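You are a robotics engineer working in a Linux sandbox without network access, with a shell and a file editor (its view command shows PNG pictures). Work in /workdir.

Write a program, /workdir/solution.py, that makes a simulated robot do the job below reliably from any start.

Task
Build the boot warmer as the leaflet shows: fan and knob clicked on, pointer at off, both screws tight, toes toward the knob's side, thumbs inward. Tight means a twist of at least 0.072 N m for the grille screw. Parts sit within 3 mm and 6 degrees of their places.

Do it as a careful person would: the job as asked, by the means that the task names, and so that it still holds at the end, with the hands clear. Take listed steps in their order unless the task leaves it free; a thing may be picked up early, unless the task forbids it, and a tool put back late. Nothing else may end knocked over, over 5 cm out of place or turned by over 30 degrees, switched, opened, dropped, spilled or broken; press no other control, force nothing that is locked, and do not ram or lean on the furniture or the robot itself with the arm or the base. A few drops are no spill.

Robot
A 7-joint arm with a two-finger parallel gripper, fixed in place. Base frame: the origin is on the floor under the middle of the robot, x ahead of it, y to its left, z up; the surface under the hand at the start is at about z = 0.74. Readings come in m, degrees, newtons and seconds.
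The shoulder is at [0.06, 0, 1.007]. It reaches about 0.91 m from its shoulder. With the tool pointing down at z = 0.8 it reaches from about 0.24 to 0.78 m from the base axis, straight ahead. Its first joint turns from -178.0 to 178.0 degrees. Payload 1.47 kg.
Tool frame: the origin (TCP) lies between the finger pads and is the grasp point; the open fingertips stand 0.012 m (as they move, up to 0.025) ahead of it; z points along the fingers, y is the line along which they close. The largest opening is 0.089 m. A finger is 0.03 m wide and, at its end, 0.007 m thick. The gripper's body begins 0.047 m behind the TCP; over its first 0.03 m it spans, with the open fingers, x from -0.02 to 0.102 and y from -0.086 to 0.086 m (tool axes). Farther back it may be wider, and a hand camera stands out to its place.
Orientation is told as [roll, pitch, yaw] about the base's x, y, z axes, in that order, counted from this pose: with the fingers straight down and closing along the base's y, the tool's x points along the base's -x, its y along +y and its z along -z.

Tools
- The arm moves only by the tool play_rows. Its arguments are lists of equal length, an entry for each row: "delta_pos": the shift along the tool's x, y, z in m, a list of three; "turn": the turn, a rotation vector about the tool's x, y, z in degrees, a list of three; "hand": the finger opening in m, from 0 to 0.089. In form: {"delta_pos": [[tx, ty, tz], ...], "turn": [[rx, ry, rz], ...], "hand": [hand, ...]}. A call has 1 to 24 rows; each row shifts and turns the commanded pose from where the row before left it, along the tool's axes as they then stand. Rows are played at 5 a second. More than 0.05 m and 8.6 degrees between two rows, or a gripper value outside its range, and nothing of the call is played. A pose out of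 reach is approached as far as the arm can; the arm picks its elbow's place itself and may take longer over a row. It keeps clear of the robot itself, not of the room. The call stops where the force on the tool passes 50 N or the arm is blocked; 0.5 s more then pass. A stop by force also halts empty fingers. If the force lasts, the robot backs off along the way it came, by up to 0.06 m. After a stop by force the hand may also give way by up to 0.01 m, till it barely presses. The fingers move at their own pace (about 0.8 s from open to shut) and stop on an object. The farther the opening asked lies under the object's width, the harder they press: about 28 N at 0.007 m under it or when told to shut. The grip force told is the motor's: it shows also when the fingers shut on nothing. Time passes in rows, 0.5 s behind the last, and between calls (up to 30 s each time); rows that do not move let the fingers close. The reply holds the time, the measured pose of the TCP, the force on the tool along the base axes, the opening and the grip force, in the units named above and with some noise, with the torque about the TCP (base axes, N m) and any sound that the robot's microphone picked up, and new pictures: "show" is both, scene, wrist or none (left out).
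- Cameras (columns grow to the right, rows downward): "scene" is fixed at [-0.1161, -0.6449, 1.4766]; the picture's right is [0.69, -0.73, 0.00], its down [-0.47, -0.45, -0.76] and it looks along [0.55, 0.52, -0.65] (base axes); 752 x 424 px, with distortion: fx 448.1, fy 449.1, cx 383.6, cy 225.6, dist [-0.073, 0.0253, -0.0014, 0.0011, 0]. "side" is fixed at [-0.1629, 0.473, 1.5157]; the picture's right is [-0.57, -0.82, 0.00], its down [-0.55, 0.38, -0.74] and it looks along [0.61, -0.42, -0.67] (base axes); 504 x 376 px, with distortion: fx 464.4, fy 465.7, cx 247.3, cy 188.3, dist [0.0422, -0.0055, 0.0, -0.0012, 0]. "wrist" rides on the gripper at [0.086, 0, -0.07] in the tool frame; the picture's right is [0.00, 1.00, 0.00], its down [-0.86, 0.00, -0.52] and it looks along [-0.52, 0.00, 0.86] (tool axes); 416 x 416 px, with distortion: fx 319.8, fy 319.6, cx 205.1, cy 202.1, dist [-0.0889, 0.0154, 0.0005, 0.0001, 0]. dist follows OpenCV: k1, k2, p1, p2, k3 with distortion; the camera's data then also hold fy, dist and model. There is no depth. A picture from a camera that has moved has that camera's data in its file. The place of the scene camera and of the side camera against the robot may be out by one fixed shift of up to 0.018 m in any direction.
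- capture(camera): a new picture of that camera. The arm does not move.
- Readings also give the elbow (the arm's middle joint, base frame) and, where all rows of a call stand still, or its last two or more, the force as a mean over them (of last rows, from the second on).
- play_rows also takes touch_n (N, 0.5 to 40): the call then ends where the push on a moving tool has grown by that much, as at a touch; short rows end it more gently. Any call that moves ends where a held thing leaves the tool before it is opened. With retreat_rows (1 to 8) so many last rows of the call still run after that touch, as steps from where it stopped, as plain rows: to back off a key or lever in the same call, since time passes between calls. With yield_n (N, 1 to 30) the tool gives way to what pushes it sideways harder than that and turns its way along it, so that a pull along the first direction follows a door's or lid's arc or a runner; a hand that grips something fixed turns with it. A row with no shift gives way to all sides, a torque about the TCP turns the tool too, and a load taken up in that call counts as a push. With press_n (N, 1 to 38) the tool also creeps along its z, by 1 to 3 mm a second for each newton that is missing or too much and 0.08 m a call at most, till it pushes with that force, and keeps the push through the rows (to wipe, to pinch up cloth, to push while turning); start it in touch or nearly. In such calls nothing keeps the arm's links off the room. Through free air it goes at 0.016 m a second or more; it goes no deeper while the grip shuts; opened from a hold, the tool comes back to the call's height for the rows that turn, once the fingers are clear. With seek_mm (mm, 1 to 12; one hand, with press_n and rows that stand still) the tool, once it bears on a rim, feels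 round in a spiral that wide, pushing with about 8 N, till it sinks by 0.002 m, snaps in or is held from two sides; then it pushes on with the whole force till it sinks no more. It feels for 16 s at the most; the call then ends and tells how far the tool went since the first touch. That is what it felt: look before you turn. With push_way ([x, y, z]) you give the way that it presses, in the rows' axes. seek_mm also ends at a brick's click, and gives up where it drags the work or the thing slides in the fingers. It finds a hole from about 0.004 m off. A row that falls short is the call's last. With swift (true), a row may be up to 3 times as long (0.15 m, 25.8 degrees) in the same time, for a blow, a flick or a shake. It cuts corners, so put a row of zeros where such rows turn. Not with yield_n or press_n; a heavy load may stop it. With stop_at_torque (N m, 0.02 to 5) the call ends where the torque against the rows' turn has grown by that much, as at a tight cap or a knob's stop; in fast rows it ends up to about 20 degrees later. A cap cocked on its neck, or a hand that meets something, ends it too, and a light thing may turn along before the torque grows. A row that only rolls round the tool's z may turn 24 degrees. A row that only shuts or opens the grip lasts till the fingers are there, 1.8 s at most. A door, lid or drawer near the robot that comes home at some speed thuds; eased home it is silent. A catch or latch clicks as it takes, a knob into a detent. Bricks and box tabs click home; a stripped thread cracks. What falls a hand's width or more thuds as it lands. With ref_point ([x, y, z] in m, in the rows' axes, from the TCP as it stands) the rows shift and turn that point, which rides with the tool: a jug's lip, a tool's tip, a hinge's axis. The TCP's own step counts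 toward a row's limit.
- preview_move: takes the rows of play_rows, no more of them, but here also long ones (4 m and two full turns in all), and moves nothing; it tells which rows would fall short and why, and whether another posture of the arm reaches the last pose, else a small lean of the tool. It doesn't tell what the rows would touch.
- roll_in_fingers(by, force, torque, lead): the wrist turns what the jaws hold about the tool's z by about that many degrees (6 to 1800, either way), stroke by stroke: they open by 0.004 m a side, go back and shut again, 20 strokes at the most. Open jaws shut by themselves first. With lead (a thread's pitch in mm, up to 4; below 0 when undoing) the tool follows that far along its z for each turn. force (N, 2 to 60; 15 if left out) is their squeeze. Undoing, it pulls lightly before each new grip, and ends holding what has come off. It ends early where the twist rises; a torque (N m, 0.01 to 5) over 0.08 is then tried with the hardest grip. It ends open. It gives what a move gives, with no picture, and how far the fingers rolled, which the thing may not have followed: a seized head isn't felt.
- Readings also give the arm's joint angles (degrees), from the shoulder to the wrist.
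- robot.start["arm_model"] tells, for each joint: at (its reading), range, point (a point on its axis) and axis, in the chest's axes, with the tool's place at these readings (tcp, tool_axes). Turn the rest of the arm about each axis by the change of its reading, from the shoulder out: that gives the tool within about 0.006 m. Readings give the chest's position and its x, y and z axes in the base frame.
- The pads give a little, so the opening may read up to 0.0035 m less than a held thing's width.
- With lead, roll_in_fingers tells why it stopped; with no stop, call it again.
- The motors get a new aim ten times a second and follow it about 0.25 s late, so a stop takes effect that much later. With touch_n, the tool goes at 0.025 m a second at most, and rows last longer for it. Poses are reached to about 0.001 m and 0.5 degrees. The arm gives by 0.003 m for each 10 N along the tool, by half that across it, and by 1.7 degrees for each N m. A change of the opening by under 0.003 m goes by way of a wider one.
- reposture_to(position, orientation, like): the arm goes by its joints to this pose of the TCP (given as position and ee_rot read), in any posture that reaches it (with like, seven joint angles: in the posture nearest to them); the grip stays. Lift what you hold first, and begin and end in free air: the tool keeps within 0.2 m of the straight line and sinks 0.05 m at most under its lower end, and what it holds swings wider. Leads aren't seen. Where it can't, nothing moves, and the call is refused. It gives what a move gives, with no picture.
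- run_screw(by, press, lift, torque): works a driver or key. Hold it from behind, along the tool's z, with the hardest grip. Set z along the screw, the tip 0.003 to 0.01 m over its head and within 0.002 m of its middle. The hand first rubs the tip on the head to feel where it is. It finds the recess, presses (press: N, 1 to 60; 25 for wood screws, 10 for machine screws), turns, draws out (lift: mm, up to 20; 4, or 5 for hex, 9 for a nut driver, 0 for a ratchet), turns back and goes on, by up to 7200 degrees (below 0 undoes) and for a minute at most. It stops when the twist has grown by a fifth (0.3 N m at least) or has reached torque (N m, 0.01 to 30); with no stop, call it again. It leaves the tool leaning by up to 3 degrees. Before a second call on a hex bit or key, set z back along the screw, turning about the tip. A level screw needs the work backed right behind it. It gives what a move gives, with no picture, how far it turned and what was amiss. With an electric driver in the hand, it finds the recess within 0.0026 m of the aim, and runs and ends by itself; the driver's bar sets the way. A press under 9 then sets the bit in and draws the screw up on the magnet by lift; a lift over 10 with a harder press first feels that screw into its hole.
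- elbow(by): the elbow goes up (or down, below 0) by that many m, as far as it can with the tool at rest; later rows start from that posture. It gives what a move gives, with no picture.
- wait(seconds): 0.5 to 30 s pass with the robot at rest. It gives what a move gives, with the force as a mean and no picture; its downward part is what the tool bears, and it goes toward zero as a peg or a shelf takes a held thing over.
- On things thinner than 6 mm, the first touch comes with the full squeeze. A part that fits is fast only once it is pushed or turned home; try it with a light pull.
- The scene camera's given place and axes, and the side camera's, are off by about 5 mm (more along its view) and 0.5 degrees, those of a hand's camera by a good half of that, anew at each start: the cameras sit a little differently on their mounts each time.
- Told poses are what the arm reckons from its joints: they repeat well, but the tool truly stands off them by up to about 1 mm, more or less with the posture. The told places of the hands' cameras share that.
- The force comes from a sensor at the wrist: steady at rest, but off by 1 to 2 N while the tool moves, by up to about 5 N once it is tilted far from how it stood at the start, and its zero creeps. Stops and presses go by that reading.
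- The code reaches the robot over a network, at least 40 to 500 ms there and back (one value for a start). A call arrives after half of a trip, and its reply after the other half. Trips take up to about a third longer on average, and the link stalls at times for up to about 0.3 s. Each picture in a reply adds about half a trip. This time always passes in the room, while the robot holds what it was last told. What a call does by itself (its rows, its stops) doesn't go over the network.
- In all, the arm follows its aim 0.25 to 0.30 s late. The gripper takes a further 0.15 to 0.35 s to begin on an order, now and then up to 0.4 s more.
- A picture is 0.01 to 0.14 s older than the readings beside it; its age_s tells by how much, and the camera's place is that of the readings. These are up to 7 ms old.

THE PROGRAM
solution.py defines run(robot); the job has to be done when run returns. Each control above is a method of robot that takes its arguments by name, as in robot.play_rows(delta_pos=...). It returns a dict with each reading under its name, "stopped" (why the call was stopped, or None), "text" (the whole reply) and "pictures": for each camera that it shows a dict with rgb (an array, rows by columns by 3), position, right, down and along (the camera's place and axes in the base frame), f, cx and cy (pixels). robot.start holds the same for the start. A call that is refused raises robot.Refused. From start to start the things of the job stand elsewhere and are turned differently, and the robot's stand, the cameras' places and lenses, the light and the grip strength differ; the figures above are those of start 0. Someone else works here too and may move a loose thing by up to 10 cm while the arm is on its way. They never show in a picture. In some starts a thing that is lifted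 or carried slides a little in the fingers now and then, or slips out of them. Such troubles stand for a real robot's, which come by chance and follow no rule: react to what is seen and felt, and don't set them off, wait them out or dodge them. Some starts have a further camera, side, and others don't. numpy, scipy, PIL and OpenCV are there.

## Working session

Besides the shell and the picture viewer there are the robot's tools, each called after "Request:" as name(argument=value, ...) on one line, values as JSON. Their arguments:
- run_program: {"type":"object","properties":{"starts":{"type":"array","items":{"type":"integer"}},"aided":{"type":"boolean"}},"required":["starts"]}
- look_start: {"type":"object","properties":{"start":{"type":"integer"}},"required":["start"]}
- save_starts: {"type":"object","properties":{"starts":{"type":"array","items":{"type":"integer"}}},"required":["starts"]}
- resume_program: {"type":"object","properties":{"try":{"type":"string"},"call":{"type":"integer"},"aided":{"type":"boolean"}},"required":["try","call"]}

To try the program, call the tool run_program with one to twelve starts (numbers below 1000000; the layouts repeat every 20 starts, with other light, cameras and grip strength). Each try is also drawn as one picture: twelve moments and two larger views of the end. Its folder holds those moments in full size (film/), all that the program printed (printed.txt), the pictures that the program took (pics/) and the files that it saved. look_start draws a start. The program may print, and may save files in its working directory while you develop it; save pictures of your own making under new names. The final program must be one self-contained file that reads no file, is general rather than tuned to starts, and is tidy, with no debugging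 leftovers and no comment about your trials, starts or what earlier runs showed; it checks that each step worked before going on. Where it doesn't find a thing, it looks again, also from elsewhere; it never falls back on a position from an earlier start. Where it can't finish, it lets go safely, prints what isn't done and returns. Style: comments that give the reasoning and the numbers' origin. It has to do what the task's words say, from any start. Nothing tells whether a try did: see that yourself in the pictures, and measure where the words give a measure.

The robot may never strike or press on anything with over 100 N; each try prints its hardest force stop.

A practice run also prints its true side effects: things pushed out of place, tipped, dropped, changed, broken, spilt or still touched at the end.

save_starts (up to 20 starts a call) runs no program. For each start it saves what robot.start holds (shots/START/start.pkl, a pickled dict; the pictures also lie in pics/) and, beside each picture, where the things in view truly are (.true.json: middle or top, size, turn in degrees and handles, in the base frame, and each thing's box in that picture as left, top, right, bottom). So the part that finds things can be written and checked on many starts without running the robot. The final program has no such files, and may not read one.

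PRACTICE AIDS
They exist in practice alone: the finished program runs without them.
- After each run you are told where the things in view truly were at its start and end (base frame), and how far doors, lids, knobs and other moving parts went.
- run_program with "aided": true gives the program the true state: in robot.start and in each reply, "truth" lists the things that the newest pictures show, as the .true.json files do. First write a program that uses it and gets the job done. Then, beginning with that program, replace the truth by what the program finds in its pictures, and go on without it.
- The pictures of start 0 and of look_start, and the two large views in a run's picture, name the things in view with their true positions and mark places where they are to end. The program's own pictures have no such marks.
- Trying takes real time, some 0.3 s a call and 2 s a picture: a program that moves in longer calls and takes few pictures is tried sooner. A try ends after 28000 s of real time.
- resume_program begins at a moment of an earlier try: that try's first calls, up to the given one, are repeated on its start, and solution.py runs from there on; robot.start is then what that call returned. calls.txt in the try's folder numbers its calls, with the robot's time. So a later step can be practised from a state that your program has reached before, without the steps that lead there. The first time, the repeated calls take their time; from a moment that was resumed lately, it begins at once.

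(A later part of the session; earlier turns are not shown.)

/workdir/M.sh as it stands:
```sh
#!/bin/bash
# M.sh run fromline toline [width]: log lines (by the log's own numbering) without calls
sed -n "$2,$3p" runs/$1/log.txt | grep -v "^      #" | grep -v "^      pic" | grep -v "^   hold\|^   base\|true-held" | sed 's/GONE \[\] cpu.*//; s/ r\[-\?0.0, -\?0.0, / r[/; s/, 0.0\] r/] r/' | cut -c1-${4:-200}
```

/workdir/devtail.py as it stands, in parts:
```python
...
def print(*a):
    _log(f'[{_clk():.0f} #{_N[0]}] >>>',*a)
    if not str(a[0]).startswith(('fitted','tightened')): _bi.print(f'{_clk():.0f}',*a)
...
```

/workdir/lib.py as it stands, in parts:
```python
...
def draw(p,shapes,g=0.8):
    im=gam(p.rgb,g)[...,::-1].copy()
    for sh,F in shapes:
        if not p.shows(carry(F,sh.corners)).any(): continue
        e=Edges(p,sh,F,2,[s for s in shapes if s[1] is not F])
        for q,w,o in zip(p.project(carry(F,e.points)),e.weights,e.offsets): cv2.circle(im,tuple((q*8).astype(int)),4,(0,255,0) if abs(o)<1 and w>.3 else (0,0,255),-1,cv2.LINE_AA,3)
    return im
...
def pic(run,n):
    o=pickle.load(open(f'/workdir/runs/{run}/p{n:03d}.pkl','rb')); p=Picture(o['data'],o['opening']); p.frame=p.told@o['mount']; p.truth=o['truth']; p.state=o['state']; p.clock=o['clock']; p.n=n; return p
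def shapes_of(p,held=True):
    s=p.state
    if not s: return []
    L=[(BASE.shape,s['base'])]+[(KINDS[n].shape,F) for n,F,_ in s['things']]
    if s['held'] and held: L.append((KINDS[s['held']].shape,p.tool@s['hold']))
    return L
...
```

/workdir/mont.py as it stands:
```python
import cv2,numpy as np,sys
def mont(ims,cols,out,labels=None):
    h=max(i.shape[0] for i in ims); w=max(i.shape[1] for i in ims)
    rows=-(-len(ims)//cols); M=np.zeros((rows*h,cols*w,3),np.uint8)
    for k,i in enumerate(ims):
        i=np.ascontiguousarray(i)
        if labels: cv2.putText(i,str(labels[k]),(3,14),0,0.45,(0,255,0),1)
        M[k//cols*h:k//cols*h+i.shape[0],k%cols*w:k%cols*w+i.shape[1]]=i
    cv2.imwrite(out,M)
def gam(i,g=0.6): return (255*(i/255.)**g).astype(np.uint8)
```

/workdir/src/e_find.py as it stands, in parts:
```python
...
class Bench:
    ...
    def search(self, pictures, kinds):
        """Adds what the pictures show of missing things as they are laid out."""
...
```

```bash
cd /workdir && ./M.sh 036_start26 1839 2191 | grep -v "review\|recover"; echo; ./M.sh 036_start29 1151 1283 ; echo; ./M.sh 036_start29 2152 2436 | grep -v "review\|recover"; tail -30 runs/036_start30/log.txt | head -12 | cut -c1-200
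```

```text
[2699] ==== call 1311 fit_part ['glove tube']
[2699] take glove tube (531.6,247.2,740.0;93.2) cost 6.6 w 25 gap 6.0 tilt 15 skew 0.0 tips [-0.0, 1.2, 28.2] short 0
   DROPPED glove tube
[2730 #1327] >>> setback: the glove tube slipped out of the fingers
[2730] look_around
   sightings glove tube p301-303 ['0.88 [500, -40, 804]', '0.69 [500, -40, 809]'] cpu 7
   examine glove tube p304-306 0.83 [500, -40, 804] lean 90 down [-0.0, 1.0, -0.0] TRUE ([-1, 0, 0], 90) cpu 14
[2778] stand_up
[2778] take glove tube (517.4,-67.6,804.5;32.6) cost 12.8 w 25 gap 6.0 tilt 25 skew 0 tips [0.0, -1.4, 33.1] short 0 lean 90>0 endtilt 65
[2814] set_down
   examine glove tube p311-313 0.68 [530, 91, 772] lean 0 down [-0.0, -0.0, -1.0] TRUE ([0, 0, 0], 180) cpu 8
[2856] take glove tube (530.3,90.9,740.0;161.2) cost 6.6 w 25 gap 6.0 tilt 15 skew 0.0 tips [-0.0, -1.2, 28.2] short 0
   enter True at -0.9 [[-0.6, -0.9], [0.4, 0.5], [0.6, -0.4]] [-0.7, 0.1]
   press False left 20.9 short 0
   enter False at -0.8 [[-0.2, 0.4], [-0.6, -0.2], [0.2, 0.6]] [0.3, -0.5]
   enter True at -1.2 [[-1.1, -0.1], [0.4, 0.9], [-0.2, -1.0]] [0.6, 0.3]
   press False left 20.6 short 0
   enter False at -1.1 [[-0.2, 0.5], [0.1, -0.0], [0.2, -0.0]] [-0.8, -1.1]
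   enter False at -1.0 [[-0.2, 0.6], [0.4, 0.0], [-0.3, -0.0]] [-0.5, 1.4]
   enter True at -0.8 [[0.4, -0.2], [-0.2, 0.6], [-0.1, 0.1]] [-0.1, -0.5]
   press False left 20.7 short 0
   enter False at -1.2 [[-0.1, 0.8], [-0.2, -0.5], [0.1, 0.2]] [-0.9, 0.0]
   enter False at 0.2 [[-1.0, 0.1], [0.6, -0.4], [-0.1, 0.4]] [-0.7, -0.6]
   enter True at -1.7 [[0.1, 0.2], [-0.5, 0.1], [-0.3, 0.1]] [0.5, 0.1]
   press False left 20.1 short 0
   enter True at -0.3 [[-0.2, -0.2], [-0.1, 0.4], [0.1, 0.1]] [-0.1, -1.1]
   press False left 21.6 short 0
   enter False at -1.2 [[-1.1, 0.3], [0.5, -0.6], [0.1, 0.9]] [0.8, 1.3]
   enter True at -0.3 [[-0.3, 0.2], [-0.2, -0.2], [0.1, 0.1]] [0.6, 1.4]
   press False left 21.6 short 0
   enter True at -1.4 [[-0.7, -0.3], [1.0, 0.1], [-1.1, 0.7]] [-0.0, -1.2]
   press False left 20.5 short 0
[3047 #1501] >>> setback: the glove tube did not go in
[3048] set_down
   examine glove tube p332-334 0.89 [518, 58, 750] lean 90 down [-0.0, 1.0, -0.0] TRUE ([0, 0, 0], 90) cpu 10
[3084] take glove tube (647.0,-3.5,740.0;66.6) cost 7.5 w 19 gap 6.0 tilt 25 skew 0.0 tips [2.5, -0.0, 37.9] short 0
   enter True at -2.9 [[-0.3, -0.0], [-0.5, 0.2], [0.2, 0.4]] [0.1, -0.3]
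   press True left 0.1 short 0
   sitting glove tube 0.0 pics 1 p340 cpu 0.2 ([-0.8, 0.4, -0.5], 0, 0)
[3145 #1553] >>> fitted glove tube
[3145] ==== call 1553 fit_part ['glove tube']

[2206] ==== call 898 _drv []
[2206] take screwdriver (308.0,-93.4,753.3;-85.8) cost 0.0 w 33 gap 6.0 tilt 0 skew 0.0 tips [10.0, -0.0, -49.4] short 0
   review ['screwdriver 0.74 1.0mm 0d'] 
   review ['screwdriver 0.71 0.1mm 0d'] 
   DROPPED screwdriver
[2230 #915] >>> setback: the screwdriver slipped out of the fingers
[2230] recover
[2230] look_around
   review ['glove tube 0.70 0.5mm 2d'] 
   review ['drip collar 0.80 1.1mm 0d', 'boot tube 0.83 1.7mm 1d', 'glove tube 0.78 0.3mm 7d'] 
   review [] 
   sightings screwdriver p171-173 ['0.58 [279, 7, 753]', '0.54 [283, 4, 761]'] cpu 2
   examine screwdriver p174-176 0.58 [279, 6, 752] lean 96 down [0.98, -0.19, 0.1] TRUE None cpu 13
[2265] take screwdriver (279.1,5.9,752.4;151.0) cost 0.0 w 33 gap 6.0 tilt 0 skew 0.0 tips [9.8, -1.9, -49.0] short 0
   review ['screwdriver 0.62 5.2mm 3d'] 
   review ['screwdriver 0.58 3.7mm 0d'] 
   driver lean 95.0 G 20 cpu 0.3
[2318 #965] >>> setback: the screwdriver did not come straight
   driver lean -8.0 G 22 cpu 0.2
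   driver lean -8.0 G 22 cpu 0.2
[2365] ==== call 1002 tidy []
   review ['screwdriver 0.66 3.2mm 0d'] 
[2368] ==== call 1006 fit_part ['knob']

[3539] ==== call 1611 fit_part ['boot nozzle']
[3539] stand_up
[3539] take boot nozzle (611.3,240.2,780.4;-33.8) cost 23.1 w 73 gap 10.8 tilt 63 skew -12 tips [0.9, -15.9, 49.7] short 0 lean 118>0 endtilt 55
[3557 #1621] >>> setback: the fingers did not close on the boot nozzle as they should
   examine boot nozzle p326-328 0.81 [601, 269, 766] lean 118 down [0.89, 0.0, 0.46] TRUE ([0, 1, 0], 118) cpu 17
[3574] stand_up
[3574] take boot nozzle (615.0,241.5,780.4;-31.5) cost 24.7 w 73 gap 10.8 tilt 63 skew -12 tips [0.9, -15.9, 49.7] short 0 lean 118>0 endtilt 55
[3597] look_around
   sightings glove tube p330-332 ['0.83 [469, 147, 750]', '0.76 [443, 270, 752]'] cpu 5
   examine glove tube p333-335 0.91 [469, 147, 750] lean 90 down [-0.0, 1.0, -0.0] TRUE ([1, 0, 0], 90) cpu 8
   examine glove tube p336-338 0.81 [443, 270, 752] lean 90 down [-1.0, 0.0, 0.0] TRUE ([0, 1, 0], 90) cpu 10
[3663 #1671] >>> setback: the glove tube was not where it had been
   examine boot nozzle p339-341 0.81 [601, 269, 766] lean 118 down [0.89, 0.0, 0.46] TRUE ([0, 1, 0], 118) cpu 17
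[3689] stand_up
[3689] take boot nozzle (615.1,241.7,780.4;-31.4) cost 24.1 w 73 gap 6.0 tilt 63 skew 0 tips [0.9, -15.9, 49.7] short 0 lean 118>0 endtilt 55
   DROPPED boot nozzle
[3729 #1698] >>> setback: the boot nozzle slipped out of the fingers
[3729] look_around
   sightings boot nozzle p345-347 ['0.91 [606, 176, 778]', '0.88 [612, 170, 770]'] cpu 3
   examine boot nozzle p348-350 0.86 [611, 172, 769] lean 168 down [0.0, 0.2, 0.98] TRUE ([0, 1, 0], 169) cpu 19
   sightings glove tube p345-347 ['0.88 [428, 242, 752]', '0.71 [428, 242, 754]'] cpu 4
   examine glove tube p351-353 0.82 [428, 242, 752] lean 90 down [-1.0, -0.0, -0.0] TRUE ([1, 1, 0], 90) cpu 8
[3815] stand_up
[3815] take boot nozzle (629.6,182.8,795.6;118.2) cost 12.0 w 47 gap 6.0 tilt 35 skew 0 tips [0.0, 12.0, 35.1] short 0 lean 168>75 endtilt 58
[3831] set_down
   REFUSED reposture_to it found no way there; nothing moved
   REFUSED reposture_to it found no way there; nothing moved
   REFUSED reposture_to it found no way there; nothing moved
   examine boot nozzle p358-360 0.87 [398, 340, 776] lean 87 down [-0.0, 1.0, -0.06] TRUE ([0, 1, 0], 88) cpu 17
[3866] stand_up
[3866] take boot nozzle (425.9,333.1,758.0;76.0) cost 13.4 w 47 gap 6.0 tilt 25 skew 0 tips [0.0, -0.8, 33.7] short 0 lean 87>0 endtilt 62
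[3900] set_down
   examine boot nozzle p365-367 0.86 [400, 340, 770] lean 0 down [-0.0, -0.0, -1.0] TRUE ([0, 0, 0], 0) cpu 18
[3929] take boot nozzle (388.8,351.0,740.0;44.9) cost 1.7 w 47 gap 6.0 tilt 0 skew 0.0 tips [0.0, -1.0, 10.5] short 0
   mouth [0.8, -0.0, 0.0]
   enter True at -2.2 [[0.3, -0.2], [0.7, -0.4], [-0.5, -0.3]] [0.7, 0.9]
   press True left -0.6 short 0
   sitting boot nozzle 0.0 pics 1 p373 cpu 0.3 ([1.4, 0.6, 0.0], 0, 0)
[3985 #1821] >>> fitted boot nozzle
[3985] ==== call 1821 fit_part ['glove tube']
  File "solution.py", line 2430, in g
    r=fn(self,*a,**k)
  File "solution.py", line 1983, in attempt
    return step(*arguments)
  File "solution.py", line 2044, in fit_part
    self.bring(seat)
    ~~~~~~~~~~^^^^^^
  File "solution.py", line 2068, in bring
    self.take(way)
    ~~~~~~~~~^^^^^
  File "solution.py", line 2477, in _tk
    _take(self,way)
```

```bash
cd /workdir && sed -n 1935,2010p runs/036_start26/log.txt | grep -v "^      #\|^      pic" | cut -c1-150; ls runs/036_start30/p*.pkl | tail -1; python3 - <<'E'
from lib import *
ims=[]
for run,ns in [('036_start26',[313,315,316,317,318,330]),('036_start30',[230,231])]:
    for n in ns:
        try: p=pic(run,n)
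        except Exception: continue
        ims.append(draw(p,shapes_of(p)))
mont(ims,4,'v/a.png',list(range(len(ims))))
E
```

```text
   review ['glove tube 0.74 0.2mm 1d'] GONE [] cpu 0.0
   review ['glove tube 0.66 0.3mm 0d'] GONE [] cpu 0.1
   p316 true-held [0.6, 0.3, -1.0] yaw 0 tilt 180 op 25.3
   p317 true-held [3.0, 0.2, -0.9] yaw 0 tilt 180 op 25.3
   base 1.00 d[0.3, 0.5, 0.0] r[0.0, 0.0, 0.1] (514.1,-150.0,795.0;-90.0)
   hold d[4.1, -0.0, 4.2] r[-0.0, -14.1, 0.0] cpu 0.2
   p318 true-held [2.5, -0.1, 3.0] yaw 0 tilt 166 op 25.0
   hold d[-0.5, 0.0, -3.0] r[0.0, -1.0, -0.0] cpu 0.2
   base 1.00 d[-0.2, -0.5, 0.0] r[0.0, 0.0, -0.1] (513.5,-149.7,795.0;-90.0)
   enter True at -0.9 [[-0.6, -0.9], [0.4, 0.5], [0.6, -0.4]] [-0.7, 0.1]
   press False left 20.9 short 0
   p319 true-held [1.7, 0.3, 0.2] yaw 0 tilt 165 op 25.0
   hold d[0.3, 0.0, -0.1] r[-0.0, -1.4, 0.0] cpu 0.0
   base 1.00 d[0.4, -0.7, 0.0] r[0.0, 0.0, -0.0] (512.9,-150.1,795.0;-90.1)
   enter False at -0.8 [[-0.2, 0.4], [-0.6, -0.2], [0.2, 0.6]] [0.3, -0.5]
   p320 true-held [0.9, -0.5, 0.3] yaw 0 tilt 163 op 25.0
   hold same cpu 0.0
   base 1.00 d[-0.2, 0.5, 0.0] r[0.0, 0.0, 0.0] (513.3,-149.9,795.0;-90.1)
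   enter True at -1.2 [[-1.1, -0.1], [0.4, 0.9], [-0.2, -1.0]] [0.6, 0.3]
   press False left 20.6 short 0
   p321 true-held [1.5, 0.0, 0.5] yaw 0 tilt 164 op 25.0
   hold same cpu 0.0
   base 1.00 d[0.0, -0.2, 0.0] r[0.0, 0.0, -0.0] (513.1,-149.9,795.0;-90.1)
   enter False at -1.1 [[-0.2, 0.5], [0.1, -0.0], [0.2, -0.0]] [-0.8, -1.1]
   p322 true-held [1.0, -0.5, 0.5] yaw 0 tilt 164 op 25.0
   hold same cpu 0.0
   base 1.00 d[-0.1, 0.4, 0.0] r[0.0, 0.0, 0.0] (513.5,-149.8,795.0;-90.1)
runs/036_start30/p231.pkl
```

View /workdir/v/a.png

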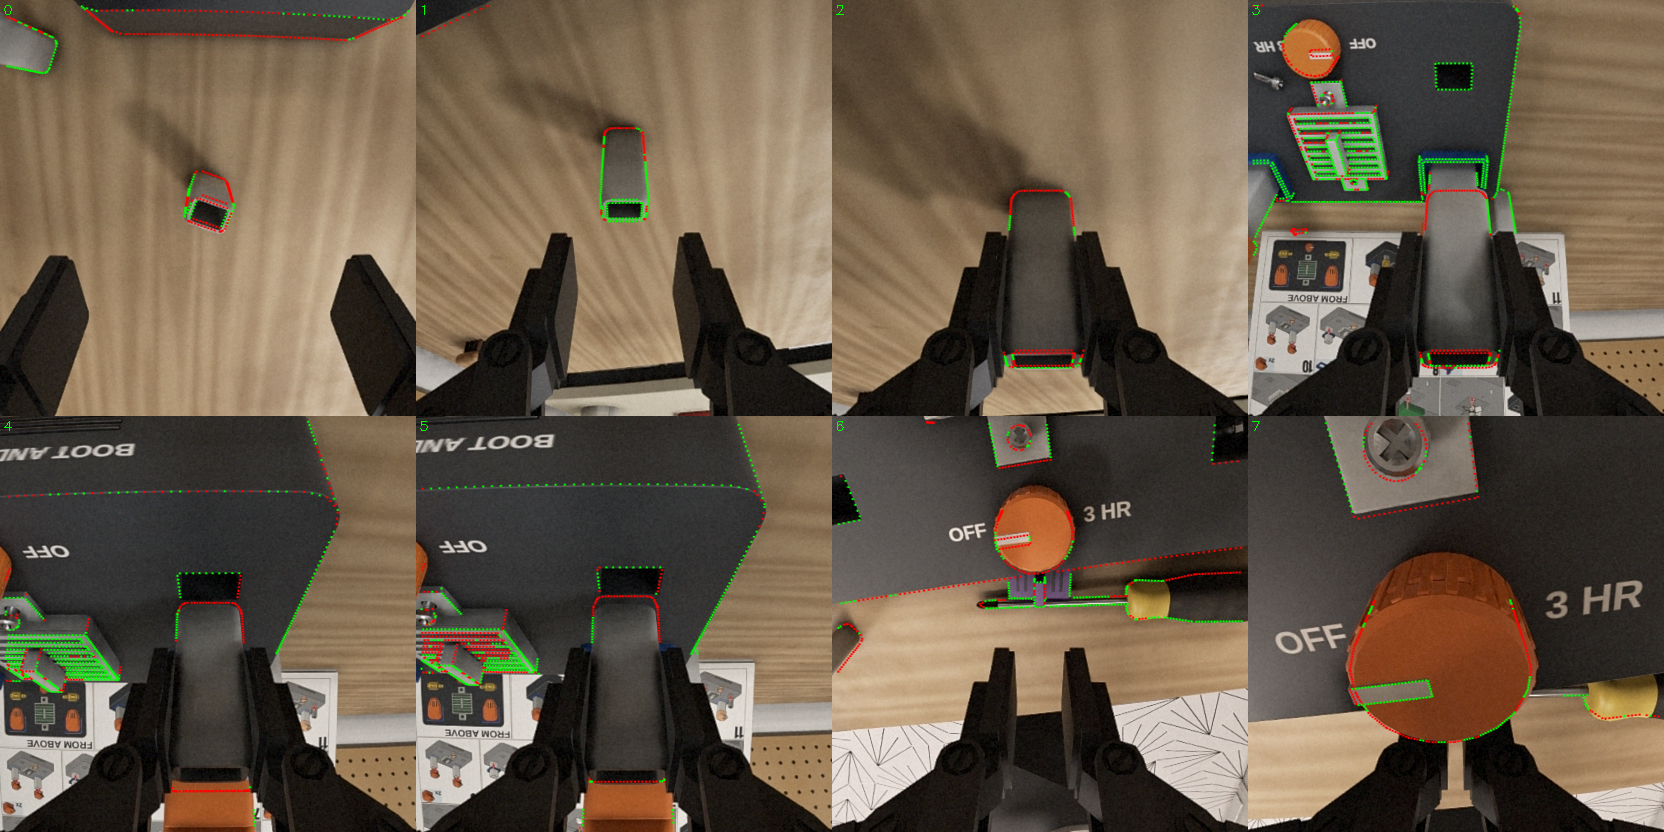

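```bash
cd /workdir && grep -n "examine boot tube\|boot tube 0\." runs/036_start25/log.txt | sed -n 1,14p | cut -c1-190; python3 - <<'E'
import glob,re
for f in sorted(glob.glob('runs/03[3456]_*/log.txt')):
    L=[l.rstrip() for l in open(f) if not l.startswith('      ')]
    take='';first=None;last=None
    for i,l in enumerate(L):
        if '] take' in l: take=l.split('take ')[1].split(' (')[0]+' '+re.search(r'tilt \d+',l).group(0); first=None
        if 'true-held' in l:
            last=l.split('true-held')[1]; first=first or last
        if l.startswith('   hold d'):
            nxt=next((x for x in L[i+1:i+4] if 'true-held' in x),'')
            print(f[5:16],take,'|',l[8:-8],'| first',first,'| now',last,'| next',nxt.split('true-held')[-1][:40])
E
```

```text
55:   search all () ['boot nozzle 0.90 (501.4,212.4,740.0;180.0)', 'boot nozzle 0.83 (674.8,-116.9,740.0;-165.8)', 'glove nozzle 0.83 (541.9,-633.1,740.0;-37.0)', 'glove nozzle 0.81 (578.9,-
2091:   review ['drip collar 0.79 0.7mm 0d', 'boot tube 0.69 1.2mm 1d'] GONE [] cpu 0.1
2094:   review ['boot tube 0.70 0.2mm 0d'] GONE [] cpu 0.2
2146:   examine boot tube p388-390 0.81 [480, 62, 755] lean 90 down [-0.0, 1.0, -0.0] TRUE ([1, 1, 0], 90) cpu 18
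2152:   review ['drip collar 0.83 0.8mm 0d', 'boot tube 0.83 1.0mm 1d'] GONE [] cpu 0.1
2155:   review ['drip collar 0.83 0.1mm 0d', 'boot tube 0.84 0.2mm 0d'] GONE [] cpu 0.2
2188:   sitting boot tube 0.0 pics 1 p396 cpu 0.3 ([-0.0, 0.7, -0.0], 0, 0)
2212:   examine boot tube p397-399 0.82 [462, 73, 755] lean 90 down [-0.0, 1.0, -0.0] TRUE ([1, 1, 0], 90) cpu 18
2222:   review ['glove tube 0.86 0.3mm 2d', 'drip collar 0.82 1.1mm 0d', 'boot tube 0.98 1.1mm 0d'] GONE [] cpu 0.2
2238:   examine boot tube p402-404 0.87 [466, 74, 755] lean 90 down [-0.0, 1.0, -0.0] TRUE ([1, 0, 0], 90) cpu 18
2248:   review ['glove tube 0.84 0.3mm 1d', 'drip collar 0.81 0.2mm 0d', 'boot tube 0.98 0.6mm 0d'] GONE [] cpu 0.3
2264:   examine boot tube p407-409 0.87 [473, 74, 755] lean 90 down [-0.0, 1.0, -0.0] TRUE ([1, 0, 0], 90) cpu 18
2274:   review ['glove tube 0.85 0.0mm 1d', 'drip collar 0.82 0.1mm 0d', 'boot tube 0.97 0.6mm 0d'] GONE [] cpu 0.2
2329:   examine boot tube p419-421 0.87 [420, 226, 755] lean 90 down [-0.0, 1.0, -0.0] TRUE ([1, 0, 0], 90) cpu 18
034_start21 scent pod tilt 0 | d[0.0, -0.0, -6.5] r[0.0, 0.0, -0.0] | first  [0.1, 0.1, 6.2] yaw 0 tilt 1 op 6.0 | now  [0.1, 0.1, 6.2] yaw 0 tilt 1 op 6.0 | next  [-0.1, 0.1, -0.4] yaw 0 tilt 1 op 6.0
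034_start21 boot nozzle tilt 0 | d[0.0, 0.0, -2.5] r[0.0, -0.0, -0.0] | first  [-0.6, -1.1, 3.1] yaw 0 tilt 3 op 47.3 | now  [-0.6, -1.1, 3.1] yaw 0 tilt 3 op 47.3 | next  [-0.6, -0.1, 0.2] yaw 0 tilt 3 op 47.3
034_start21 glove nozzle tilt 25 | d[-0.8, -0.0, 1.8] r[0.0, -0.0, 0.0] | first  [0.5, 0.1, -0.1] yaw 0 tilt 0 op 26.0 | now  [0.4, -0.0, -0.5] yaw 0 tilt 2 op 26.0 | next  [-0.8, 0.3, 1.2] yaw 0 tilt 3 op 26.0
034_start21 glove nozzle tilt 25 | d[2.1, -0.0, -4.5] r[-0.0, 0.0, -0.0] | first  [0.6, -0.4, 2.0] yaw 0 tilt 5 op 26.0 | now  [-0.4, -0.3, 1.9] yaw 0 tilt 2 op 26.0 | next 
034_start28 knob tilt 0 | d[0.0, -0.0, 1.5] r[-0.0, 0.0, 0.0] | first None | now  [0.4, 0.5, -0.5] yaw 0 tilt 2 op 8.8 | next 
034_start28 drip collar tilt 15 | d[0.4, 0.0, -1.4] r[0.0, 0.0, 0.0] | first  [-1.3, 0.2, 3.8] yaw 0 tilt 3 op 58.1 | now  [-1.3, 0.2, 3.8] yaw 0 tilt 3 op 58.1 | next  [-1.0, 0.0, 1.8] yaw 0 tilt 3 op 58.1
034_start28 glove nozzle tilt 25 | d[1.1, 0.0, -2.3] r[-0.0, -0.0, -0.0] | first  [0.2, -0.7, 0.7] yaw 0 tilt 0 op 25.8 | now  [-0.7, 0.1, 2.7] yaw 0 tilt 3 op 25.8 | next  [0.6, 0.4, 0.0] yaw 0 tilt 2 op 25.8
035_start25 knob tilt 0 | d[-0.5, -0.0, 0.3] r[-0.0, 1.8, -0.0] | first None | now  [0.4, 0.3, -0.2] yaw 0 tilt 4 op 9.2 | next 
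035_start25 knob tilt 0 | d[-0.5, -0.0, 0.2] r[-0.0, 1.6, -0.0] | first None | now  [0.4, 0.3, -0.2] yaw 0 tilt 4 op 9.2 | next 
035_start25 knob tilt 0 | d[-1.5, 0.0, 0.4] r[-0.0, 5.5, -0.0] | first None | now  [0.4, 0.3, -0.2] yaw 0 tilt 4 op 9.2 | next 
035_start25 knob tilt 0 | d[-0.7, -0.0, 0.2] r[-0.0, 2.2, 0.0] | first None | now  [0.4, 0.3, -0.2] yaw 0 tilt 4 op 9.2 | next 
035_start25 knob tilt 0 | d[-0.4, 0.0, 0.2] r[-0.0, 1.6, -0.0] | first None | now  [0.4, 0.3, -0.2] yaw 0 tilt 4 op 9.2 | next 
035_start25 drip collar tilt 0 | d[-2.5, 0.0, 2.0] r[0.0, 11.4, 0.0] | first  [-1.0, 0.7, -0.0] yaw 0 tilt 0 op 50.0 | now  [-1.4, -1.3, 0.3] yaw 0 tilt 1 op 50.0 | next 
035_start25 drip collar tilt 0 | d[3.5, -0.0, -10.4] r[-0.0, -3.9, -0.0] | first  [-1.0, 0.7, -0.0] yaw 0 tilt 0 op 50.0 | now  [-0.2, -0.6, 0.8] yaw 0 tilt 8 op 50.0 | next 
035_start25 drip collar tilt 0 | d[2.7, 0.0, -2.4] r[0.0, -9.7, -0.0] | first  [3.4, -0.1, -0.1] yaw 0 tilt 0 op 58.0 | now  [3.7, 0.3, 0.0] yaw 0 tilt 0 op 58.0 | next  [2.2, -0.1, -2.7] yaw 0 tilt 10 op 58.0
035_start25 drip collar tilt 0 | d[-2.3, -0.0, -9.5] r[0.0, 0.7, -0.0] | first  [3.4, -0.1, -0.1] yaw 0 tilt 0 op 58.0 | now  [2.9, -0.3, -2.5] yaw 0 tilt 10 op 58.0 | next 
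035_start26 filter pad tilt 0 | d[-1.0, -0.0, 0.8] r[-0.0, 4.8, -0.0] | first  [4.3, 0.5, -8.1] yaw 0 tilt 17 op 58.2 | now  [4.5, -0.1, -8.6] yaw 0 tilt 12 op 57.9 | next 
035_start26 knob tilt 0 | d[-0.1, 0.0, 0.5] r[0.0, 0.4, 0.0] | first None | now  [-1.0, -0.1, -0.0] yaw 0 tilt 0 op 32.0 | next 
035_start29 boot tube tilt 35 | d[-0.3, -0.0, 0.2] r[0.0, 0.1, -0.0] | first  [-2.1, 1.4, 1.0] yaw 0 tilt 90 op 40.0 | now  [0.1, -0.5, 1.1] yaw 0 tilt 0 op 40.0 | next  [0.2, -1.0, 1.6] yaw 0 tilt 0 op 40.0
035_start29 boot nozzle tilt 0 | d[0.7, -0.0, -1.2] r[0.0, -2.5, -0.0] | first  [-1.9, -0.9, -3.1] yaw -180 tilt 139 op 47.2 | now  [-0.6, -0.8, -3.4] yaw -180 tilt 139 op 47.2 | next 
035_start32 drip collar tilt 0 | d[0.2, -0.0, 0.2] r[-0.0, -0.9, -0.0] | first  [-0.3, 0.6, -0.1] yaw 0 tilt 0 op 50.0 | now  [-0.2, -0.5, 0.2] yaw 0 tilt 1 op 50.0 | next 
035_start32 drip collar tilt 0 | d[0.2, 0.0, 0.2] r[0.0, -0.9, -0.0] | first  [-0.3, 0.6, -0.1] yaw 0 tilt 0 op 50.0 | now  [-0.4, -0.4, -0.4] yaw 0 tilt 1 op 50.0 | next 
035_start32 drip collar tilt 0 | d[0.2, 0.0, 0.2] r[0.0, -0.6, -0.0] | first  [-0.3, 0.6, -0.1] yaw 0 tilt 0 op 50.0 | now  [-0.5, -0.1, -0.1] yaw 0 tilt 1 op 50.0 | next 
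035_start32 drip collar tilt 0 | d[-0.1, 0.0, -5.9] r[-0.0, 0.3, -0.0] | first  [0.1, -0.2, 0.0] yaw 0 tilt 0 op 50.0 | now  [-0.1, -0.3, 5.5] yaw 0 tilt 0 op 50.0 | next  [0.4, 0.0, -0.6] yaw 0 tilt 0 op 50.0
035_start32 drip collar tilt 0 | d[-0.3, 0.0, 0.1] r[0.0, 0.8, 0.0] | first  [0.1, -0.2, 0.0] yaw 0 tilt 0 op 50.0 | now  [0.3, -0.1, 0.1] yaw 0 tilt 0 op 50.0 | next 
035_start32 drip collar tilt 0 | d[-0.3, -0.0, 0.2] r[0.0, 0.9, -0.0] | first  [0.1, -0.2, 0.0] yaw 0 tilt 0 op 50.0 | now  [0.9, -0.1, -0.7] yaw 0 tilt 0 op 50.0 | next 
035_start32 drip collar tilt 0 | d[-0.5, 0.0, 0.3] r[0.0, 1.3, -0.0] | first  [0.1, -0.2, 0.0] yaw 0 tilt 0 op 50.0 | now  [0.1, 0.5, -0.6] yaw 0 tilt 1 op 50.0 | next 
035_start32 drip collar tilt 0 | d[-0.4, -0.0, 0.3] r[0.0, 1.2, -0.0] | first  [0.1, -0.2, 0.0] yaw 0 tilt 0 op 50.0 | now  [0.4, -0.7, -0.9] yaw 0 tilt 1 op 50.0 | next 
035_start32 drip collar tilt 0 | d[-0.2, -0.0, 0.5] r[-0.0, 0.6, 0.0] | first  [0.1, -0.2, 0.0] yaw 0 tilt 0 op 50.0 | now  [0.6, -0.1, -1.0] yaw 0 tilt 1 op 50.0 | next 
035_start32 boot nozzle tilt 0 | d[1.0, -0.0, -3.4] r[-0.0, -3.2, 0.0] | first  [-0.3, -0.7, 0.2] yaw 0 tilt 0 op 47.4 | now  [-0.3, -0.5, 3.8] yaw 0 tilt 3 op 47.4 | next  [0.6, 0.5, -0.6] yaw 0 tilt 0 op 47.4
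036_start25 knob tilt 0 | d[1.8, -0.0, 1.6] r[0.0, -6.7, 0.0] | first None | now  [1.1, -0.3, 0.4] yaw 0 tilt 1 op 9.2 | next 
036_start25 glove nozzle tilt 25 | d[-0.1, 0.0, -0.3] r[-0.0, -0.1, 0.0] | first  [-0.4, -0.2, -0.1] yaw 0 tilt 0 op 25.9 | now  [0.4, 0.2, -0.5] yaw 0 tilt 0 op 25.9 | next  [0.2, -0.1, 0.0] yaw 0 tilt 0 op 25.9
036_start26 filter pad tilt 0 | d[-0.1, -0.0, 0.3] r[0.0, 0.3, 0.0] | first  [-0.8, 0.1, -0.1] yaw 0 tilt 0 op 57.9 | now  [-0.6, 0.1, -0.2] yaw 0 tilt 0 op 57.9 | next 
036_start26 glove tube tilt 25 | d[0.5, 0.0, -0.6] r[0.0, 2.2, -0.0] | first  [-0.6, -0.5, -0.4] yaw 0 tilt 90 op 25.0 | now  [-0.9, 0.1, -0.2] yaw 0 tilt 178 op 25.0 | next 
036_start26 glove tube tilt 15 | d[4.1, -0.0, 4.2] r[-0.0, -14.1, 0.0] | first  [0.6, 0.3, -1.0] yaw 0 tilt 180 op 25.3 | now  [3.0, 0.2, -0.9] yaw 0 tilt 180 op 25.3 | next  [2.5, -0.1, 3.0] yaw 0 tilt 166 op 25.0
036_start26 glove tube tilt 15 | d[-0.5, 0.0, -3.0] r[0.0, -1.0, -0.0] | first  [0.6, 0.3, -1.0] yaw 0 tilt 180 op 25.3 | now  [2.5, -0.1, 3.0] yaw 0 tilt 166 op 25.0 | next 
036_start26 glove tube tilt 15 | d[0.3, 0.0, -0.1] r[-0.0, -1.4, 0.0] | first  [0.6, 0.3, -1.0] yaw 0 tilt 180 op 25.3 | now  [1.7, 0.3, 0.2] yaw 0 tilt 165 op 25.0 | next  [0.9, -0.5, 0.3] yaw 0 tilt 163 op 25.0
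036_start26 glove tube tilt 15 | d[0.1, 0.0, 0.2] r[-0.0, 0.1, -0.0] | first  [0.6, 0.3, -1.0] yaw 0 tilt 180 op 25.3 | now  [1.1, 0.4, 0.5] yaw 0 tilt 163 op 25.0 | next  [2.0, -0.0, 0.4] yaw 0 tilt 164 op 25.0
036_start26 glove tube tilt 15 | d[0.1, -0.0, 0.2] r[0.0, 0.2, -0.0] | first  [0.6, 0.3, -1.0] yaw 0 tilt 180 op 25.3 | now  [1.6, -0.2, -0.4] yaw 0 tilt 164 op 25.0 | next 
036_start26 glove tube tilt 15 | d[-0.1, -0.0, -0.2] r[-0.0, -0.3, 0.0] | first  [0.6, 0.3, -1.0] yaw 0 tilt 180 op 25.3 | now  [1.0, 0.8, 0.9] yaw 0 tilt 165 op 25.0 | next 
036_start26 glove nozzle tilt 35 | d[1.5, -0.0, -0.7] r[0.0, -0.1, -0.0] | first  [-1.7, -0.8, 1.3] yaw -2 tilt 99 op 52.8 | now  [-2.8, -1.4, 0.1] yaw 0 tilt 6 op 52.5 | next 
036_start26 glove nozzle tilt 25 | d[-1.0, 0.0, -0.8] r[-0.0, 4.5, 0.0] | first  [1.9, -0.6, 0.8] yaw 0 tilt 0 op 25.9 | now  [2.1, 0.5, 2.2] yaw 0 tilt 4 op 25.9 | next  [0.6, 0.4, 1.3] yaw 0 tilt 1 op 25.9
036_start29 drip collar tilt 0 | d[0.1, 0.0, -3.4] r[-0.0, -0.4, -0.0] | first  [1.7, -0.1, -0.3] yaw 0 tilt 0 op 49.9 | now  [0.4, -0.8, 2.8] yaw 0 tilt 0 op 49.9 | next 
036_start29 boot nozzle tilt 35 | d[0.3, 0.0, -0.2] r[0.0, -0.0, 0.0] | first  [-2.2, 0.5, 1.9] yaw 0 tilt 169 op 47.2 | now  [-1.1, -0.1, 1.4] yaw 0 tilt 76 op 47.2 | next 
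036_start29 boot nozzle tilt 0 | d[1.0, 0.0, -2.5] r[-0.0, -3.2, 0.0] | first  [-0.9, 0.8, -0.3] yaw 0 tilt 0 op 47.2 | now  [-0.6, 0.4, 2.8] yaw 0 tilt 3 op 47.2 | next  [-0.6, -0.7, -0.7] yaw 0 tilt 0 op 47.2
036_start29 glove tube tilt 15 | d[-1.1, 0.0, -1.5] r[-0.0, 2.2, 0.0] | first  [-2.6, 1.1, 0.1] yaw 1 tilt 180 op 24.8 | now  [-0.9, 0.3, 0.9] yaw 1 tilt 179 op 24.8 | next 
036_start29 glove tube tilt 25 | d[1.4, 0.0, -0.2] r[0.0, -3.1, -0.0] | first  [-3.3, 1.5, 0.6] yaw 0 tilt 90 op 25.3 | now  [-0.9, -0.4, 1.9] yaw -1 tilt 177 op 24.8 | next 
036_start29 glove tube tilt 15 | d[-0.3, 0.0, -2.8] r[0.0, -1.2, 0.0] | first  [0.0, 0.5, -0.7] yaw -1 tilt 180 op 25.3 | now  [-0.9, -0.0, 3.1] yaw 0 tilt 180 op 24.8 | next  [-1.6, 0.8, -0.3] yaw 0 tilt 179 op 24.
```

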